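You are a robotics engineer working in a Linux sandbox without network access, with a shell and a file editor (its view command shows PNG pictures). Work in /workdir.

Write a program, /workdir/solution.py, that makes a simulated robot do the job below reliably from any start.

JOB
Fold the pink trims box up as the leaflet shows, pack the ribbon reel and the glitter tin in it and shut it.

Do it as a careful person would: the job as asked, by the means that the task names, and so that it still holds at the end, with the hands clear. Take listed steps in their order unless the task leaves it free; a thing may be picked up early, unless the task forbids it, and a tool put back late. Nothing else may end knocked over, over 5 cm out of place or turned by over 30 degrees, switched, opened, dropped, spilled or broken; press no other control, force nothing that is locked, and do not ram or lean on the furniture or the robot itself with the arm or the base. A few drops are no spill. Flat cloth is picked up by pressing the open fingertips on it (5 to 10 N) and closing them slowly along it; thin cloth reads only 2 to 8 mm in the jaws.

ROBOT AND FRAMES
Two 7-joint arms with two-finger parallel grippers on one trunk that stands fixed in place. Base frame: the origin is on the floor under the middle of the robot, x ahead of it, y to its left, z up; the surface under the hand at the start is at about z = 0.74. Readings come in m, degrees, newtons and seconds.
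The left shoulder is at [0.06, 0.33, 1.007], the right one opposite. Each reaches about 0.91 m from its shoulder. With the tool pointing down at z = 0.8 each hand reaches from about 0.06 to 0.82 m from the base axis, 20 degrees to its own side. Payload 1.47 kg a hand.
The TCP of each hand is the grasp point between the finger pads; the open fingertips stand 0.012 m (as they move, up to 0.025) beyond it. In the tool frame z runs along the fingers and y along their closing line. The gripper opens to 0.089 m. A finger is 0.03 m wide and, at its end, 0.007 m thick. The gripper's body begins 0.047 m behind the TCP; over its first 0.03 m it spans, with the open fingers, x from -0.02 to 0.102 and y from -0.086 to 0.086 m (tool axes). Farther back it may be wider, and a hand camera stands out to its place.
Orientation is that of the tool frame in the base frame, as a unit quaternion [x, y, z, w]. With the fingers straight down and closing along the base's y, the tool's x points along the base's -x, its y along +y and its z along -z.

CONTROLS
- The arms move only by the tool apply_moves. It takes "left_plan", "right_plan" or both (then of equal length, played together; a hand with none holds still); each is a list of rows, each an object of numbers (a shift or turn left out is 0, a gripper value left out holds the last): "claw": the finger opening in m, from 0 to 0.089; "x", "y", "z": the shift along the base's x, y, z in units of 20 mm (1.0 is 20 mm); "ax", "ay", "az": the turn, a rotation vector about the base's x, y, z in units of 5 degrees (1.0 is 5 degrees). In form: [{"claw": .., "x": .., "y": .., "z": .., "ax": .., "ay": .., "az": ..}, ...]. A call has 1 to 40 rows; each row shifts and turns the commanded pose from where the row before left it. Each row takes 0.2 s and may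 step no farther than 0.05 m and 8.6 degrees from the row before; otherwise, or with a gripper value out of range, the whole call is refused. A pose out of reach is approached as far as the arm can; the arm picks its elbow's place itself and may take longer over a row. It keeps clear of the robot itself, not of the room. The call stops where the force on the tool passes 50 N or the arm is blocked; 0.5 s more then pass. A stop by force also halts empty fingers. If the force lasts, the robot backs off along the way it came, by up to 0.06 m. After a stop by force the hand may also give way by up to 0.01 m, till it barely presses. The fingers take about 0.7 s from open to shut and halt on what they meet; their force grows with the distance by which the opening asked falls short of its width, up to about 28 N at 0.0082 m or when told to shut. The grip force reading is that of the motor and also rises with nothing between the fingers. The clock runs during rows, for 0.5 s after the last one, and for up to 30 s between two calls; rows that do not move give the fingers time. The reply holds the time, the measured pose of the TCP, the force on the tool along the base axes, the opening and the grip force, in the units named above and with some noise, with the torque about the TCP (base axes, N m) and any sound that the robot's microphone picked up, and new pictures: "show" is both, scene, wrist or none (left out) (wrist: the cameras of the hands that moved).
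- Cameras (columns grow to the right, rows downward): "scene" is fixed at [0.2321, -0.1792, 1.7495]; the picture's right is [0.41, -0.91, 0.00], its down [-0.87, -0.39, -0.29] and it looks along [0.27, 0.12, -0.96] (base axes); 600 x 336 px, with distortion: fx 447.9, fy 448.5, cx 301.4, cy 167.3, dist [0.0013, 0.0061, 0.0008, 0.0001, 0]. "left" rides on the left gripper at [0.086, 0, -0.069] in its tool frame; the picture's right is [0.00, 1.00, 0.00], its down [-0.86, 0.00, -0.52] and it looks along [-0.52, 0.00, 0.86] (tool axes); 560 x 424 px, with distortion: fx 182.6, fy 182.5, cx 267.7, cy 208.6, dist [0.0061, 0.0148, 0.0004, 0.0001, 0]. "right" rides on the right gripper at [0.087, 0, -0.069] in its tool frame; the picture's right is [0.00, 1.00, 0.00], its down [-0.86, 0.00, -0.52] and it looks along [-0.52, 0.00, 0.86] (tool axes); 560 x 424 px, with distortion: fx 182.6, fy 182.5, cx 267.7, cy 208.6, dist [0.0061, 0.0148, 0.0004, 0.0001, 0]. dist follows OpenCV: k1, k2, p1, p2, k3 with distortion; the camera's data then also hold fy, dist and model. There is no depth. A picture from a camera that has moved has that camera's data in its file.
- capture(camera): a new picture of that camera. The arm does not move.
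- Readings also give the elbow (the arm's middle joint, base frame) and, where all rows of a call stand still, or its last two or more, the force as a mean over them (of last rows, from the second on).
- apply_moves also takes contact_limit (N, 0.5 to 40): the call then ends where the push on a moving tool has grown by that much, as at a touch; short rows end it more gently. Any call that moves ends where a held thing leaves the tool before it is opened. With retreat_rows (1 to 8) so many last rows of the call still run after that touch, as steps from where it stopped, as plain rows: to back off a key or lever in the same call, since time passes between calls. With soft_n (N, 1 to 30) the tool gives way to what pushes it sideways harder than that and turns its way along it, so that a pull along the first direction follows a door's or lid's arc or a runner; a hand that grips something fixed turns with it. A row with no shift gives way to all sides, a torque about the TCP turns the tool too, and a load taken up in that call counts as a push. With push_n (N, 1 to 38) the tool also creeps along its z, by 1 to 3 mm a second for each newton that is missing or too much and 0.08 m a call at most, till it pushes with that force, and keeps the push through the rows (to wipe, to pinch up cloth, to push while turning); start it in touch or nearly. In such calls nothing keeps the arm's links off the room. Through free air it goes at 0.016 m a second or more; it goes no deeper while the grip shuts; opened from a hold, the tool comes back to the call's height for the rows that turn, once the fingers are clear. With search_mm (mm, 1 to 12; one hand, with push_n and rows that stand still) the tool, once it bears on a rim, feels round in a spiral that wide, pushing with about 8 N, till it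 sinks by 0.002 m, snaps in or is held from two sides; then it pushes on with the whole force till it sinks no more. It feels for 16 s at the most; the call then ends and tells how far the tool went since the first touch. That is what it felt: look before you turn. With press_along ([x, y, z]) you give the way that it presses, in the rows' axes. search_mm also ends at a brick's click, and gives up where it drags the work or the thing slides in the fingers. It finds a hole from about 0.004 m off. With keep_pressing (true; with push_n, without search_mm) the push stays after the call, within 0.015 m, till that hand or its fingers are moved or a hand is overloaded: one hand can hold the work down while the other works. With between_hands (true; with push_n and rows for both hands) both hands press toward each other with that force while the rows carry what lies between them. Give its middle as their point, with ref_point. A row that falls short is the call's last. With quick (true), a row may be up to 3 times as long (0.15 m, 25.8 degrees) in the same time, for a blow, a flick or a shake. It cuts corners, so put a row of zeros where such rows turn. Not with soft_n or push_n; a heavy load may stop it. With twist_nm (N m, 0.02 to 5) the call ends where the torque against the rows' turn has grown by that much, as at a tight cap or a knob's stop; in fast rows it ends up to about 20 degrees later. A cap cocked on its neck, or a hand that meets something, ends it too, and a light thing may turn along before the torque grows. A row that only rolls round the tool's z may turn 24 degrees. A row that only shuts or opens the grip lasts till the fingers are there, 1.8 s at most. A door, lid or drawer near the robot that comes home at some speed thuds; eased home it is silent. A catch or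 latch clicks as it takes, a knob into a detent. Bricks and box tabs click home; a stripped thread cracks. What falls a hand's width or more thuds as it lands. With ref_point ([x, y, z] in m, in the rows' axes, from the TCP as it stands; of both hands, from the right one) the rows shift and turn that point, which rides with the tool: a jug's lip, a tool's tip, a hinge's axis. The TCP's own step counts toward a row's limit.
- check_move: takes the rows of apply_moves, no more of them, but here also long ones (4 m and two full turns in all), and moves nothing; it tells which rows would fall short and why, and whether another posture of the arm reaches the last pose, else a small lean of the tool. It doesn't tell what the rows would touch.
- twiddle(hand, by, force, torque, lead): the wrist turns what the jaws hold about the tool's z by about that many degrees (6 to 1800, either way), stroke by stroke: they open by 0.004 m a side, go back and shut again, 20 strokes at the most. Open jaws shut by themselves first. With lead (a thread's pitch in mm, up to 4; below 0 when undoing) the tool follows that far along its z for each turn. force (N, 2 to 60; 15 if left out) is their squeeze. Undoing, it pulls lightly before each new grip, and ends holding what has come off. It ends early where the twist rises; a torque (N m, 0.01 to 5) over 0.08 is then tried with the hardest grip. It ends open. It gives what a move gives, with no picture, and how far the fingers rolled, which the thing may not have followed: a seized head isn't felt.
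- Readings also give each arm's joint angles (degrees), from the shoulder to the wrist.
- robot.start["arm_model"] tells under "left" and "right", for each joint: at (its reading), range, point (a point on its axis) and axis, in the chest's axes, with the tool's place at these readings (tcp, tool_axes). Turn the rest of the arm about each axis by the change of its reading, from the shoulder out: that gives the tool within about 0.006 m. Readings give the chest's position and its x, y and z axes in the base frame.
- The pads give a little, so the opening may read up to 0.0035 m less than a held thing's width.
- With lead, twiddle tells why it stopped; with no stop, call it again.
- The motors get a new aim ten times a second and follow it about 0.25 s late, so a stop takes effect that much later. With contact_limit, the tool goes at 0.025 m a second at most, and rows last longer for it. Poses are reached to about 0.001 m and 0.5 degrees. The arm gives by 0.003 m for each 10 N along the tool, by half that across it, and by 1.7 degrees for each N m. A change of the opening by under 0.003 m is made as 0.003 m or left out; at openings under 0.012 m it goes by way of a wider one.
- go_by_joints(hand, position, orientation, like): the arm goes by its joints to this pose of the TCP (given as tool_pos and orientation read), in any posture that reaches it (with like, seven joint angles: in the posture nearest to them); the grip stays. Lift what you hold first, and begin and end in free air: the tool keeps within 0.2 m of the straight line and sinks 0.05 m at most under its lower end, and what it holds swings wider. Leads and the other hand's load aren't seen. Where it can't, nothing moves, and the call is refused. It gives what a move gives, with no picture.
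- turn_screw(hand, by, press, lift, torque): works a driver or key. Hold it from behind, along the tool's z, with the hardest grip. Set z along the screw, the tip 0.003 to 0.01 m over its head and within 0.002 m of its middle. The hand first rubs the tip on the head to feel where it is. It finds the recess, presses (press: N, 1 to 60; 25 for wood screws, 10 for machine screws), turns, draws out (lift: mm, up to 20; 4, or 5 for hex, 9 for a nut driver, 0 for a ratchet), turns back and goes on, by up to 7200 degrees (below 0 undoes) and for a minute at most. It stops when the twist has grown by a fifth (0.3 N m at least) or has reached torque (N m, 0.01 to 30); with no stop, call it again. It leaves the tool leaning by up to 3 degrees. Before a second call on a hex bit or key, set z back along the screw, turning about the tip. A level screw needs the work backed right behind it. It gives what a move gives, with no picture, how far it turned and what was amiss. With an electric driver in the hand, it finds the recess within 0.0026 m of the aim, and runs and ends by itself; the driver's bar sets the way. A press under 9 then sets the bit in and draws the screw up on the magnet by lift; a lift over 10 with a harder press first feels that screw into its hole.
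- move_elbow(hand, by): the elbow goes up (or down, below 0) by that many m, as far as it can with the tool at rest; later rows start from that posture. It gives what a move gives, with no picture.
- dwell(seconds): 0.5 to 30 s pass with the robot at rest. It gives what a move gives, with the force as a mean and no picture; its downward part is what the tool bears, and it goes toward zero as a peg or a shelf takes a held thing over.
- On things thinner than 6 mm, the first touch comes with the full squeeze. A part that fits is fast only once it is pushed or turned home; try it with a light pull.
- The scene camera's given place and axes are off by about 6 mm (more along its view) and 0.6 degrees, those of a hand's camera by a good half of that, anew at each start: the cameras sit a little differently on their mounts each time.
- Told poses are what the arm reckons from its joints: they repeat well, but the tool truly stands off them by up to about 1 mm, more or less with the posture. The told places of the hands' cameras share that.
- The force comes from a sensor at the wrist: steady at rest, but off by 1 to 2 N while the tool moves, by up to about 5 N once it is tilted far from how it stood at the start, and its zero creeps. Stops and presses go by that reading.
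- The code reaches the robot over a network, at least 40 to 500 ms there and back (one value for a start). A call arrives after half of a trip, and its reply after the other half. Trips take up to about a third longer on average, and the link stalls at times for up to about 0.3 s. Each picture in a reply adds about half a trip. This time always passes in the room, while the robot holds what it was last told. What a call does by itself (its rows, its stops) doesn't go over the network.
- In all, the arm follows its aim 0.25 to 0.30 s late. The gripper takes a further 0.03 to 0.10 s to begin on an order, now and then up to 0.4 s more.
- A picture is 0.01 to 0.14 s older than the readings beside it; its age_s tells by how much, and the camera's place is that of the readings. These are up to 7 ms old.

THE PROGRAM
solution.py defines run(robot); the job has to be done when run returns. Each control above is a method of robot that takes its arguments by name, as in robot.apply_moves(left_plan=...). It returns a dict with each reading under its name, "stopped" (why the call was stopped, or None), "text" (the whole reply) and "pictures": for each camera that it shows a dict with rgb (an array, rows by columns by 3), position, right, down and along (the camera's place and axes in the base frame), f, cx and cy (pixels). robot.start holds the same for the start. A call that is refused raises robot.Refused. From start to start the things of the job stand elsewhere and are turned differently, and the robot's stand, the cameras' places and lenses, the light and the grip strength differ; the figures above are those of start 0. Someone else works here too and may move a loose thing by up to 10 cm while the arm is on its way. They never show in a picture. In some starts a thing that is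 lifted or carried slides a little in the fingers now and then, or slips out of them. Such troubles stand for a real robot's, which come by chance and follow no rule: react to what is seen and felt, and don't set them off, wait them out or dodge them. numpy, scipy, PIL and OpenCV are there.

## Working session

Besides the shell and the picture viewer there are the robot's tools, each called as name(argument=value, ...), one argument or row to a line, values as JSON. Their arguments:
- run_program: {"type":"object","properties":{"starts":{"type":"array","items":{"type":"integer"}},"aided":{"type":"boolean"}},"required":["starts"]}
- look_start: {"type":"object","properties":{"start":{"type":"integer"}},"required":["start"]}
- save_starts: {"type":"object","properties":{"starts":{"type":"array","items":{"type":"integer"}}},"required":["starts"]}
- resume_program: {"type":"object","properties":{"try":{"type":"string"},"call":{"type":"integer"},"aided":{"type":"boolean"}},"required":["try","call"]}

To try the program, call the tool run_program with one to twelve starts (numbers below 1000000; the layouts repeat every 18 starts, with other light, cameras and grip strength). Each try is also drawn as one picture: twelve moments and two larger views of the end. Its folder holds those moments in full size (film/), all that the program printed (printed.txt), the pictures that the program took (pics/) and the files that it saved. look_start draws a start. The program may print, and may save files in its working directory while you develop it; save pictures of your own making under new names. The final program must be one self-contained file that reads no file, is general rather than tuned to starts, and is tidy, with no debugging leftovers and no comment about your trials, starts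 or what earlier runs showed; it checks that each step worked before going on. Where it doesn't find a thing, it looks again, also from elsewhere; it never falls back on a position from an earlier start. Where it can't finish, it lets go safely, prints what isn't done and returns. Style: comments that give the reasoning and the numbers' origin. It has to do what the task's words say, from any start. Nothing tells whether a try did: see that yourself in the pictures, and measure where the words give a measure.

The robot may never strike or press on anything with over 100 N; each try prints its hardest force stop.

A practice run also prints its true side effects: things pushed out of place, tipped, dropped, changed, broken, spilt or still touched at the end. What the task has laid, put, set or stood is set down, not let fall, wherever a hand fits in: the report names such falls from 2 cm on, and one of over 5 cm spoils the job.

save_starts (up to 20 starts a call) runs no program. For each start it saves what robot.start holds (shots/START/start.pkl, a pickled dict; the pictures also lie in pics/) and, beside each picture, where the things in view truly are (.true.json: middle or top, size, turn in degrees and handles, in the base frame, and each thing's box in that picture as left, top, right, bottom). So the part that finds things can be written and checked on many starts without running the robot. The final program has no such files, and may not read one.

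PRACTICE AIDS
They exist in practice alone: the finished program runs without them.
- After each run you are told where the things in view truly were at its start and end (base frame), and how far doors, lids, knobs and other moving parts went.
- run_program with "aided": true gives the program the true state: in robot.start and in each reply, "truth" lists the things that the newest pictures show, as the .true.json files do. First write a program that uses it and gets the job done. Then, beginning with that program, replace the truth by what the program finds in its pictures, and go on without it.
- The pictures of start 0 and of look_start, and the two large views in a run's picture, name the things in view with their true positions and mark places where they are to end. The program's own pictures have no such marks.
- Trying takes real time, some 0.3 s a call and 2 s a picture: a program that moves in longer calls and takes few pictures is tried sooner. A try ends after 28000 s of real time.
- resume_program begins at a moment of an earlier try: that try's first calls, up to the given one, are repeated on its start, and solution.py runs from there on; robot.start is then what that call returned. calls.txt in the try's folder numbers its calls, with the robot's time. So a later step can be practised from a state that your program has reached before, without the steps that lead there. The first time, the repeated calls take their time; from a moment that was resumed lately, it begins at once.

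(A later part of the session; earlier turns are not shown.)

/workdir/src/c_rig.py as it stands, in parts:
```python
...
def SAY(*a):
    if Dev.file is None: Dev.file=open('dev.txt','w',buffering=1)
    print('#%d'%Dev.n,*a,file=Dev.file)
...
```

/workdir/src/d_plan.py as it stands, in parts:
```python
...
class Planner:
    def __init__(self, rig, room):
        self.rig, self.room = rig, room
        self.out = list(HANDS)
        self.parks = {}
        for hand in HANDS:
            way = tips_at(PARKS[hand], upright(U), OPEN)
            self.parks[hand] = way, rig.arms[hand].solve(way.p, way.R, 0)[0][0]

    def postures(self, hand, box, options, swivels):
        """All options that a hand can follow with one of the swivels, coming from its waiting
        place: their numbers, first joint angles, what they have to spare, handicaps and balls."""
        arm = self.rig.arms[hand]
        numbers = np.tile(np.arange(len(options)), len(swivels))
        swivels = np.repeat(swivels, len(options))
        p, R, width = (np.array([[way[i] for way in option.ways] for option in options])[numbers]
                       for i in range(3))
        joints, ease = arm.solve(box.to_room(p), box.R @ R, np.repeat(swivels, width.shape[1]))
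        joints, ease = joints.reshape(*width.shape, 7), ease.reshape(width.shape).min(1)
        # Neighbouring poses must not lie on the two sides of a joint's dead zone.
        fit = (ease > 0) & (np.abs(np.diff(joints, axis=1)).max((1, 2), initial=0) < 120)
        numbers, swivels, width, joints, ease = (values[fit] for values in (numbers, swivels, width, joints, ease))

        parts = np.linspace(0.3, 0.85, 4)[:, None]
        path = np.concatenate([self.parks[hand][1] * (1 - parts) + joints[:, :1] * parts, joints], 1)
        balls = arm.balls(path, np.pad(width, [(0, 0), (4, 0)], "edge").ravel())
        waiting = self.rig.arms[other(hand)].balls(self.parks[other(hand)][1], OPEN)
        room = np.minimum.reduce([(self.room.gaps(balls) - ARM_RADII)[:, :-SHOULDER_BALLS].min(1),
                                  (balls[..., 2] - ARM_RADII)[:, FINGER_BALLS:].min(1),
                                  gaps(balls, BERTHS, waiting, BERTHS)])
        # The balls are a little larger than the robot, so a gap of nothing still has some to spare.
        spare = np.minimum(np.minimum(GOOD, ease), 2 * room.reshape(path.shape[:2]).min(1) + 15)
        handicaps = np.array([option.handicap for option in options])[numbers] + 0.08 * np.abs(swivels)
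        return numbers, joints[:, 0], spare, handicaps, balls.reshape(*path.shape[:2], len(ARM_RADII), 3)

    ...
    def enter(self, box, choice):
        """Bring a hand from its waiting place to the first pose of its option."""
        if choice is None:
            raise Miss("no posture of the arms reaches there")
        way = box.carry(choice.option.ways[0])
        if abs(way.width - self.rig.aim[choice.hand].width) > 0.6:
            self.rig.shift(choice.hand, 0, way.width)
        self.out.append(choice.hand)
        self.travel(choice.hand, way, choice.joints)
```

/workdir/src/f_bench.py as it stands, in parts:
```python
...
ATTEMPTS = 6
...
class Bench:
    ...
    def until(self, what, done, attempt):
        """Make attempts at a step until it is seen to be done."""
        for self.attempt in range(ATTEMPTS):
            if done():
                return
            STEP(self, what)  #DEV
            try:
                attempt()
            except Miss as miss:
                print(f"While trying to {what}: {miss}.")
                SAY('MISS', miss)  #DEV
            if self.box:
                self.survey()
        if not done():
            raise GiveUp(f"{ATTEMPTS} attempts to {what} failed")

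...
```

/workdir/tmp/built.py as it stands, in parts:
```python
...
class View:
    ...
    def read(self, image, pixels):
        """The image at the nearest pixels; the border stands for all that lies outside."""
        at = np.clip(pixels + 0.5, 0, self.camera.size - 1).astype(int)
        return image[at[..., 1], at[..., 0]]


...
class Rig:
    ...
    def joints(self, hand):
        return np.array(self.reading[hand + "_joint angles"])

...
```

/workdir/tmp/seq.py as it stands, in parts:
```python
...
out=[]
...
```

```bash
cd /workdir; nproc; free -g | head -2; python - <<'EOF'
import re
p='src/d_plan.py'; s=open(p).read()
s=s.replace('''        self.out = list(HANDS)
        self.parks = {}
''','''        self.out = list(HANDS)  # the hands that are away from their waiting places
        self.latest = None  # the hand and swivel last brought out
        self.failed = []  # those with which the present step has gone wrong
        self.parks = {}
''')
s=s.replace('''        fit = (ease > 0) & (np.abs(np.diff(joints, axis=1)).max((1, 2), initial=0) < 120)
''','''        fit = (ease > 0) & (np.abs(np.diff(joints, axis=1)).max((1, 2), initial=0) < 120)
        # An elbow that is swung out stays on its side: where this model takes the upper arm
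        # through the upright, the robot goes round it and winds the first joint to its end.
        fit &= (swivels == 0) | (joints[..., 1].min(1) * joints[..., 1].max(1) > 0)
''')
s=s.replace('''        handicaps = np.array([option.handicap for option in options])[numbers] + 0.08 * np.abs(swivels)
''','''        handicaps = np.array([options[number].handicap + 0.08 * abs(swivel) + 12 * self.failed.count((hand, swivel))
                              for number, swivel in zip(numbers, swivels)])
''')
s=s.replace('''        self.out.append(choice.hand)
''','''        self.out.append(choice.hand)
        self.latest = choice.hand, round(choice.joints[2])
''')
open(p,'w').write(s)
p='src/f_bench.py'; s=open(p).read()
s=s.replace('''        for self.attempt in range(ATTEMPTS):
            if done():''','''        self.planner.failed = []
        for self.attempt in range(ATTEMPTS):
            if done():''')
s=s.replace('''                SAY('MISS', miss)  #DEV
''','''                SAY('MISS', miss)  #DEV
                self.planner.failed.append(self.planner.latest)
''')
open(p,'w').write(s)
EOF
cat tmp/seqA.txt tmp/seqB.txt | cut -c1-230; export OMP_NUM_THREADS=1; (python tmp/seq.py "range(9)" > tmp/seqA2.txt 2>&1 &) ; timeout 560 python tmp/seq.py "range(9,18)" > tmp/seqB2.txt 2>&1; echo; cat tmp/seqA2.txt tmp/seqB2.txt | cut -c1-230
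```

```text
2
               total        used        free      shared  buff/cache   available
Mem:               3           0           3           0           0           3
0: 537,-191,168 s1 33 s2 35 e 35 e 34 e 31 e 23 wall 35 roll 35 seat 35 wR [drag 35->489,-60,180] 31 wL 35 flap 35 lid [drag 35->489,-150,180] 32 t20
1: 593,-159,144 s1 35 s2 35 e 26 e 35 e [drag 35->592,-135,180] 35 e 35 wall 35 roll 29 seat 35 wR [drag 35->592,-15,160] 35 wL 35 flap 35 lid [drag 35->592,-30,200] 35 t30
2: 459,-156,169 s1 31 s2 35 e 28 e 35 e 35 e 35 wall 26 roll 31 seat 35 wR [drag 35->459,-60,180] 35 wL 35 flap 33 lid [drag 35->459,-105,180] 33 t26
3: 529,-85,-147 s1 35 s2 34 e 35 e 27 e 35 e 35 wall 32 roll 23 seat 35 wR 35 wL [drag 35->529,30,-180] 32 flap 35 lid [drag 35->529,30,-160] 27 t25
4: 578,-284,177 s1 27 s2 [drag 35->535,-255,180] 35 e 35 e 34 e 30 e 32 wall 30 roll [drag 35->535,-180,180] 27 seat 35 wR [drag 35->535,-180,140] 35 wL [drag 35->535,-150,180] 34 flap 34 lid [drag 35->535,-195,180] 29 t28
5: 460,-197,-34 s1 33 s2 35 e [drag 35->460,-120,40] 29 e 35 e 27 e 35 wall 31 roll 20 seat 35 wR [drag 35->460,-210,0] 34 wL 35 flap [drag 35->460,-105,-40] 35 lid 28 t47
6: 525,-113,-157 s1 35 s2 [drag 35->525,-75,-200] 35 e 34 e 35 e 35 e 35 wall 35 roll 32 seat 35 wR 35 wL 35 flap 34 lid 33 t35
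7: 526,-184,-178 s1 35 s2 24 e 35 e 31 e 35 e 35 wall 35 roll 24 seat 35 wR [drag 35->464,-90,-180] 23 wL 35 flap 35 lid [drag 35->464,-135,-180] 29 t36
8: 345,-152,174 s1 35 s2 35 e [drag 35->450,30,140] 30 e 28 e 35 e 35 wall 26 roll [drag 35->405,-30,180] 31 seat 35 wR [drag 35->405,15,200] 32 wL 33 flap 34 lid [drag 35->405,-90,180] 29 t38
9: 664,-196,168 s1 35 s2 [drag 35->519,-240,180] 35 e 35 e 33 e 35 e 35 wall 35 roll [drag 35->519,-150,180] 34 seat 35 wR [drag 35->519,-105,220] 34 wL [drag 35->519,-120,180] 35 flap 35 lid [drag 35->564,-135,180] 23 t26
10: 507,-191,-161 s1 35 s2 35 e 35 e 34 e 35 e 35 wall 34 roll [drag 35->483,-105,-180] 35 seat 35 wR [drag 35->528,-90,-200] 35 wL 35 flap 35 lid [drag 35->483,-120,-180] 28 t32
11: 605,-119,-169 s1 35 s2 [drag 35->556,-90,-220] 35 e 35 e 35 e 25 e [drag 35->556,-120,-180] 35 wall 27 roll 35 seat 35 wR [drag 35->556,-15,-180] 30 wL [drag 35->556,-30,-200] 35 flap 35 lid [drag 35->556,-105,-180] 35 t48
12: 426,-142,175 s1 35 s2 35 e 28 e 35 e 35 e 35 wall [drag 35->426,-150,180] 35 roll 27 seat 35 wR [drag 35->426,-30,160] 29 wL 35 flap [drag 35->426,-30,180] 35 lid [drag 35->426,-120,180] 29 t31
13: 448,-210,174 s1 35 s2 35 e 27 e 35 e 35 e 35 wall 34 roll 28 seat 35 wR [drag 35->448,-60,180] 35 wL 35 flap 35 lid 35 t24
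14: 480,-197,-141 s1 35 s2 35 e 35 e 35 e 35 e 35 wall 33 roll [drag 35->480,-45,-180] 34 seat 35 wR 35 wL 35 flap 35 lid 34 t23
15: 506,-178,147 s1 35 s2 35 e 33 e 32 e 26 e [drag 35->506,-135,180] 35 wall 35 roll 26 seat 35 wR [drag 35->506,-15,180] 35 wL 35 flap 35 lid [drag 35->506,-60,180] 35 t28
16: 576,-258,-178 s1 33 s2 [drag 35->576,-225,-220] 35 e 30 e 35 e [drag 35->576,-255,-160] 35 e 35 wall 35 roll [drag 35->576,-150,-180] 27 seat 35 wR [drag 35->576,-165,-220] 35 wL [drag 35->576,-150,-200] 35 flap 32 lid [drag 3
17: 339,-89,174 s1 35 s2 35 e [drag 35->384,-90,180] 26 e 27 e 35 e 34 wall [drag 35->384,-135,180] 35 roll 22 seat 35 wR [drag 35->384,15,200] 35 wL 35 flap 35 lid [drag 35->429,-30,180] 23 t39

0: 537,-191,168 s1 33 s2 35 e 35 e 34 e 31 e 23 wall 35 roll 35 seat 35 wR [drag 35->489,-60,180] 30 wL 35 flap 35 lid [drag 35->489,-150,180] 28 t14
1: 593,-159,144 s1 35 s2 35 e 26 e 35 e [drag 35->592,-135,180] 35 e 34 wall 35 roll 29 seat 35 wR [drag 35->592,-15,160] 35 wL 35 flap 35 lid [drag 35->592,-30,200] 35 t20
2: 459,-156,169 s1 33 s2 35 e 28 e 35 e 35 e 35 wall 27 roll 31 seat 35 wR [drag 35->459,-60,180] 35 wL 35 flap 23 lid [drag 35->504,-120,180] 29 t17
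3: 529,-85,-147 s1 35 s2 34 e 35 e 25 e 35 e 35 wall 32 roll 20 seat 35 wR 35 wL [drag 35->529,30,-180] 32 flap 35 lid [drag 35->529,30,-160] 27 t17
4: 578,-284,177 s1 20 s2 [drag 35->535,-255,180] 35 e 35 e 34 e 30 e 32 wall 35 roll [drag 35->535,-180,180] 27 seat 35 wR [drag 35->535,-180,140] 35 wL [drag 35->535,-150,180] 34 flap 34 lid [drag 35->535,-195,180] 29 t17
5: 460,-197,-34 s1 33 s2 35 e [drag 35->460,-120,40] 29 e 35 e 27 e 35 wall 31 roll 20 seat 35 wR [drag 35->460,-210,0] 34 wL 20 flap [drag 35->460,-105,-40] 35 lid 24 t27
6: 525,-113,-157 s1 35 s2 [drag 35->525,-75,-200] 35 e 34 e 35 e 32 e 35 wall 35 roll 31 seat 35 wR 35 wL 35 flap [drag 35->525,30,-180] 35 lid [drag 35->525,-15,-180] 35 t23
7: 526,-184,-178 s1 35 s2 24 e 35 e 34 e 35 e 35 wall 35 roll 24 seat 35 wR [drag 35->464,-90,-180] 23 wL 35 flap 24 lid [drag 35->464,-180,-180] 27 t18
9: 664,-196,168 s1 35 s2 [drag 35->519,-240,180] 35 e 35 e 33 e 35 e 35 wall 35 roll [drag 35->519,-150,180] 34 seat 35 wR [drag 35->519,-105,220] 34 wL [drag 35->519,-120,180] 35 flap 32 lid [drag 35->564,-135,180] 23 t18
10: 507,-191,-161 s1 35 s2 35 e 35 e 34 e 35 e 35 wall 34 roll [drag 35->483,-105,-180] 35 seat 35 wR [drag 35->528,-90,-200] 35 wL 35 flap [drag 35->483,-75,-180] 35 lid [drag 35->483,-165,-180] 28 t22
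11: 605,-119,-169 s1 35 s2 [drag 35->556,-90,-220] 35 e 35 e 35 e 25 e [drag 35->556,-120,-180] 35 wall 31 roll 35 seat 35 wR [drag 35->556,-15,-180] 30 wL [drag 35->556,-30,-200] 35 flap 18 lid [drag 35->556,-105,-180] 35 t34
12: 426,-142,175 s1 35 s2 35 e 28 e 35 e 35 e 35 wall 20 roll 27 seat 35 wR [drag 35->426,-30,160] 26 wL 35 flap [drag 35->426,-45,200] 34 lid [drag 35->426,-165,180] 23 t23
13: 448,-210,174 s1 35 s2 35 e 27 e 35 e 35 e 35 wall 35 roll 31 seat 35 wR [drag 35->448,-60,180] 35 wL 35 flap 22 lid 21 t13
14: 480,-197,-141 s1 35 s2 35 e 35 e 35 e 35 e 35 wall 33 roll [drag 35->480,-45,-180] 34 seat 35 wR 35 wL 34 flap 34 lid 24 t13
15: 506,-178,147 s1 35 s2 35 e 33 e 32 e 26 e [drag 35->506,-135,180] 35 wall 35 roll 26 seat 35 wR [drag 35->506,-15,180] 35 wL 34 flap 35 lid [drag 35->506,-60,180] 27 t15
16: 576,-258,-178 s1 29 s2 [drag 35->576,-225,-220] 35 e 30 e 35 e [drag 35->576,-255,-160] 35 e 35 wall 35 roll [drag 35->576,-150,-180] 27 seat 35 wR [drag 35->576,-165,-220] 35 wL [drag 35->576,-150,-200] 35 flap 30 lid [drag 3
17: 339,-89,174 s1 35 s2 35 e [drag 35->384,-90,180] 26 e 27 e 35 e 34 wall [drag 35->429,-105,180] 34 roll 29 seat 35 wR [drag 35->384,15,200] 35 wL 35 flap 35 lid [drag 35->429,-30,180] 18 t23
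```

```bash
cd /workdir; sleep 20; grep "^8:" tmp/seqA2.txt | cut -c1-260; cat > solution.py <<'EOF'
import sys; sys.path.insert(0,'/workdir/src')
from g_job import *
Dev.tries=6
EOF
cp solution.py tmp/driver.py
```

```text
8: 345,-152,174 s1 35 s2 35 e [drag 35->450,30,140] 30 e 28 e 35 e 35 wall 26 roll [drag 35->405,-30,180] 31 seat 35 wR [drag 35->405,15,200] 32 wL 35 flap 35 lid [drag 35->405,-90,180] 18 t24
```

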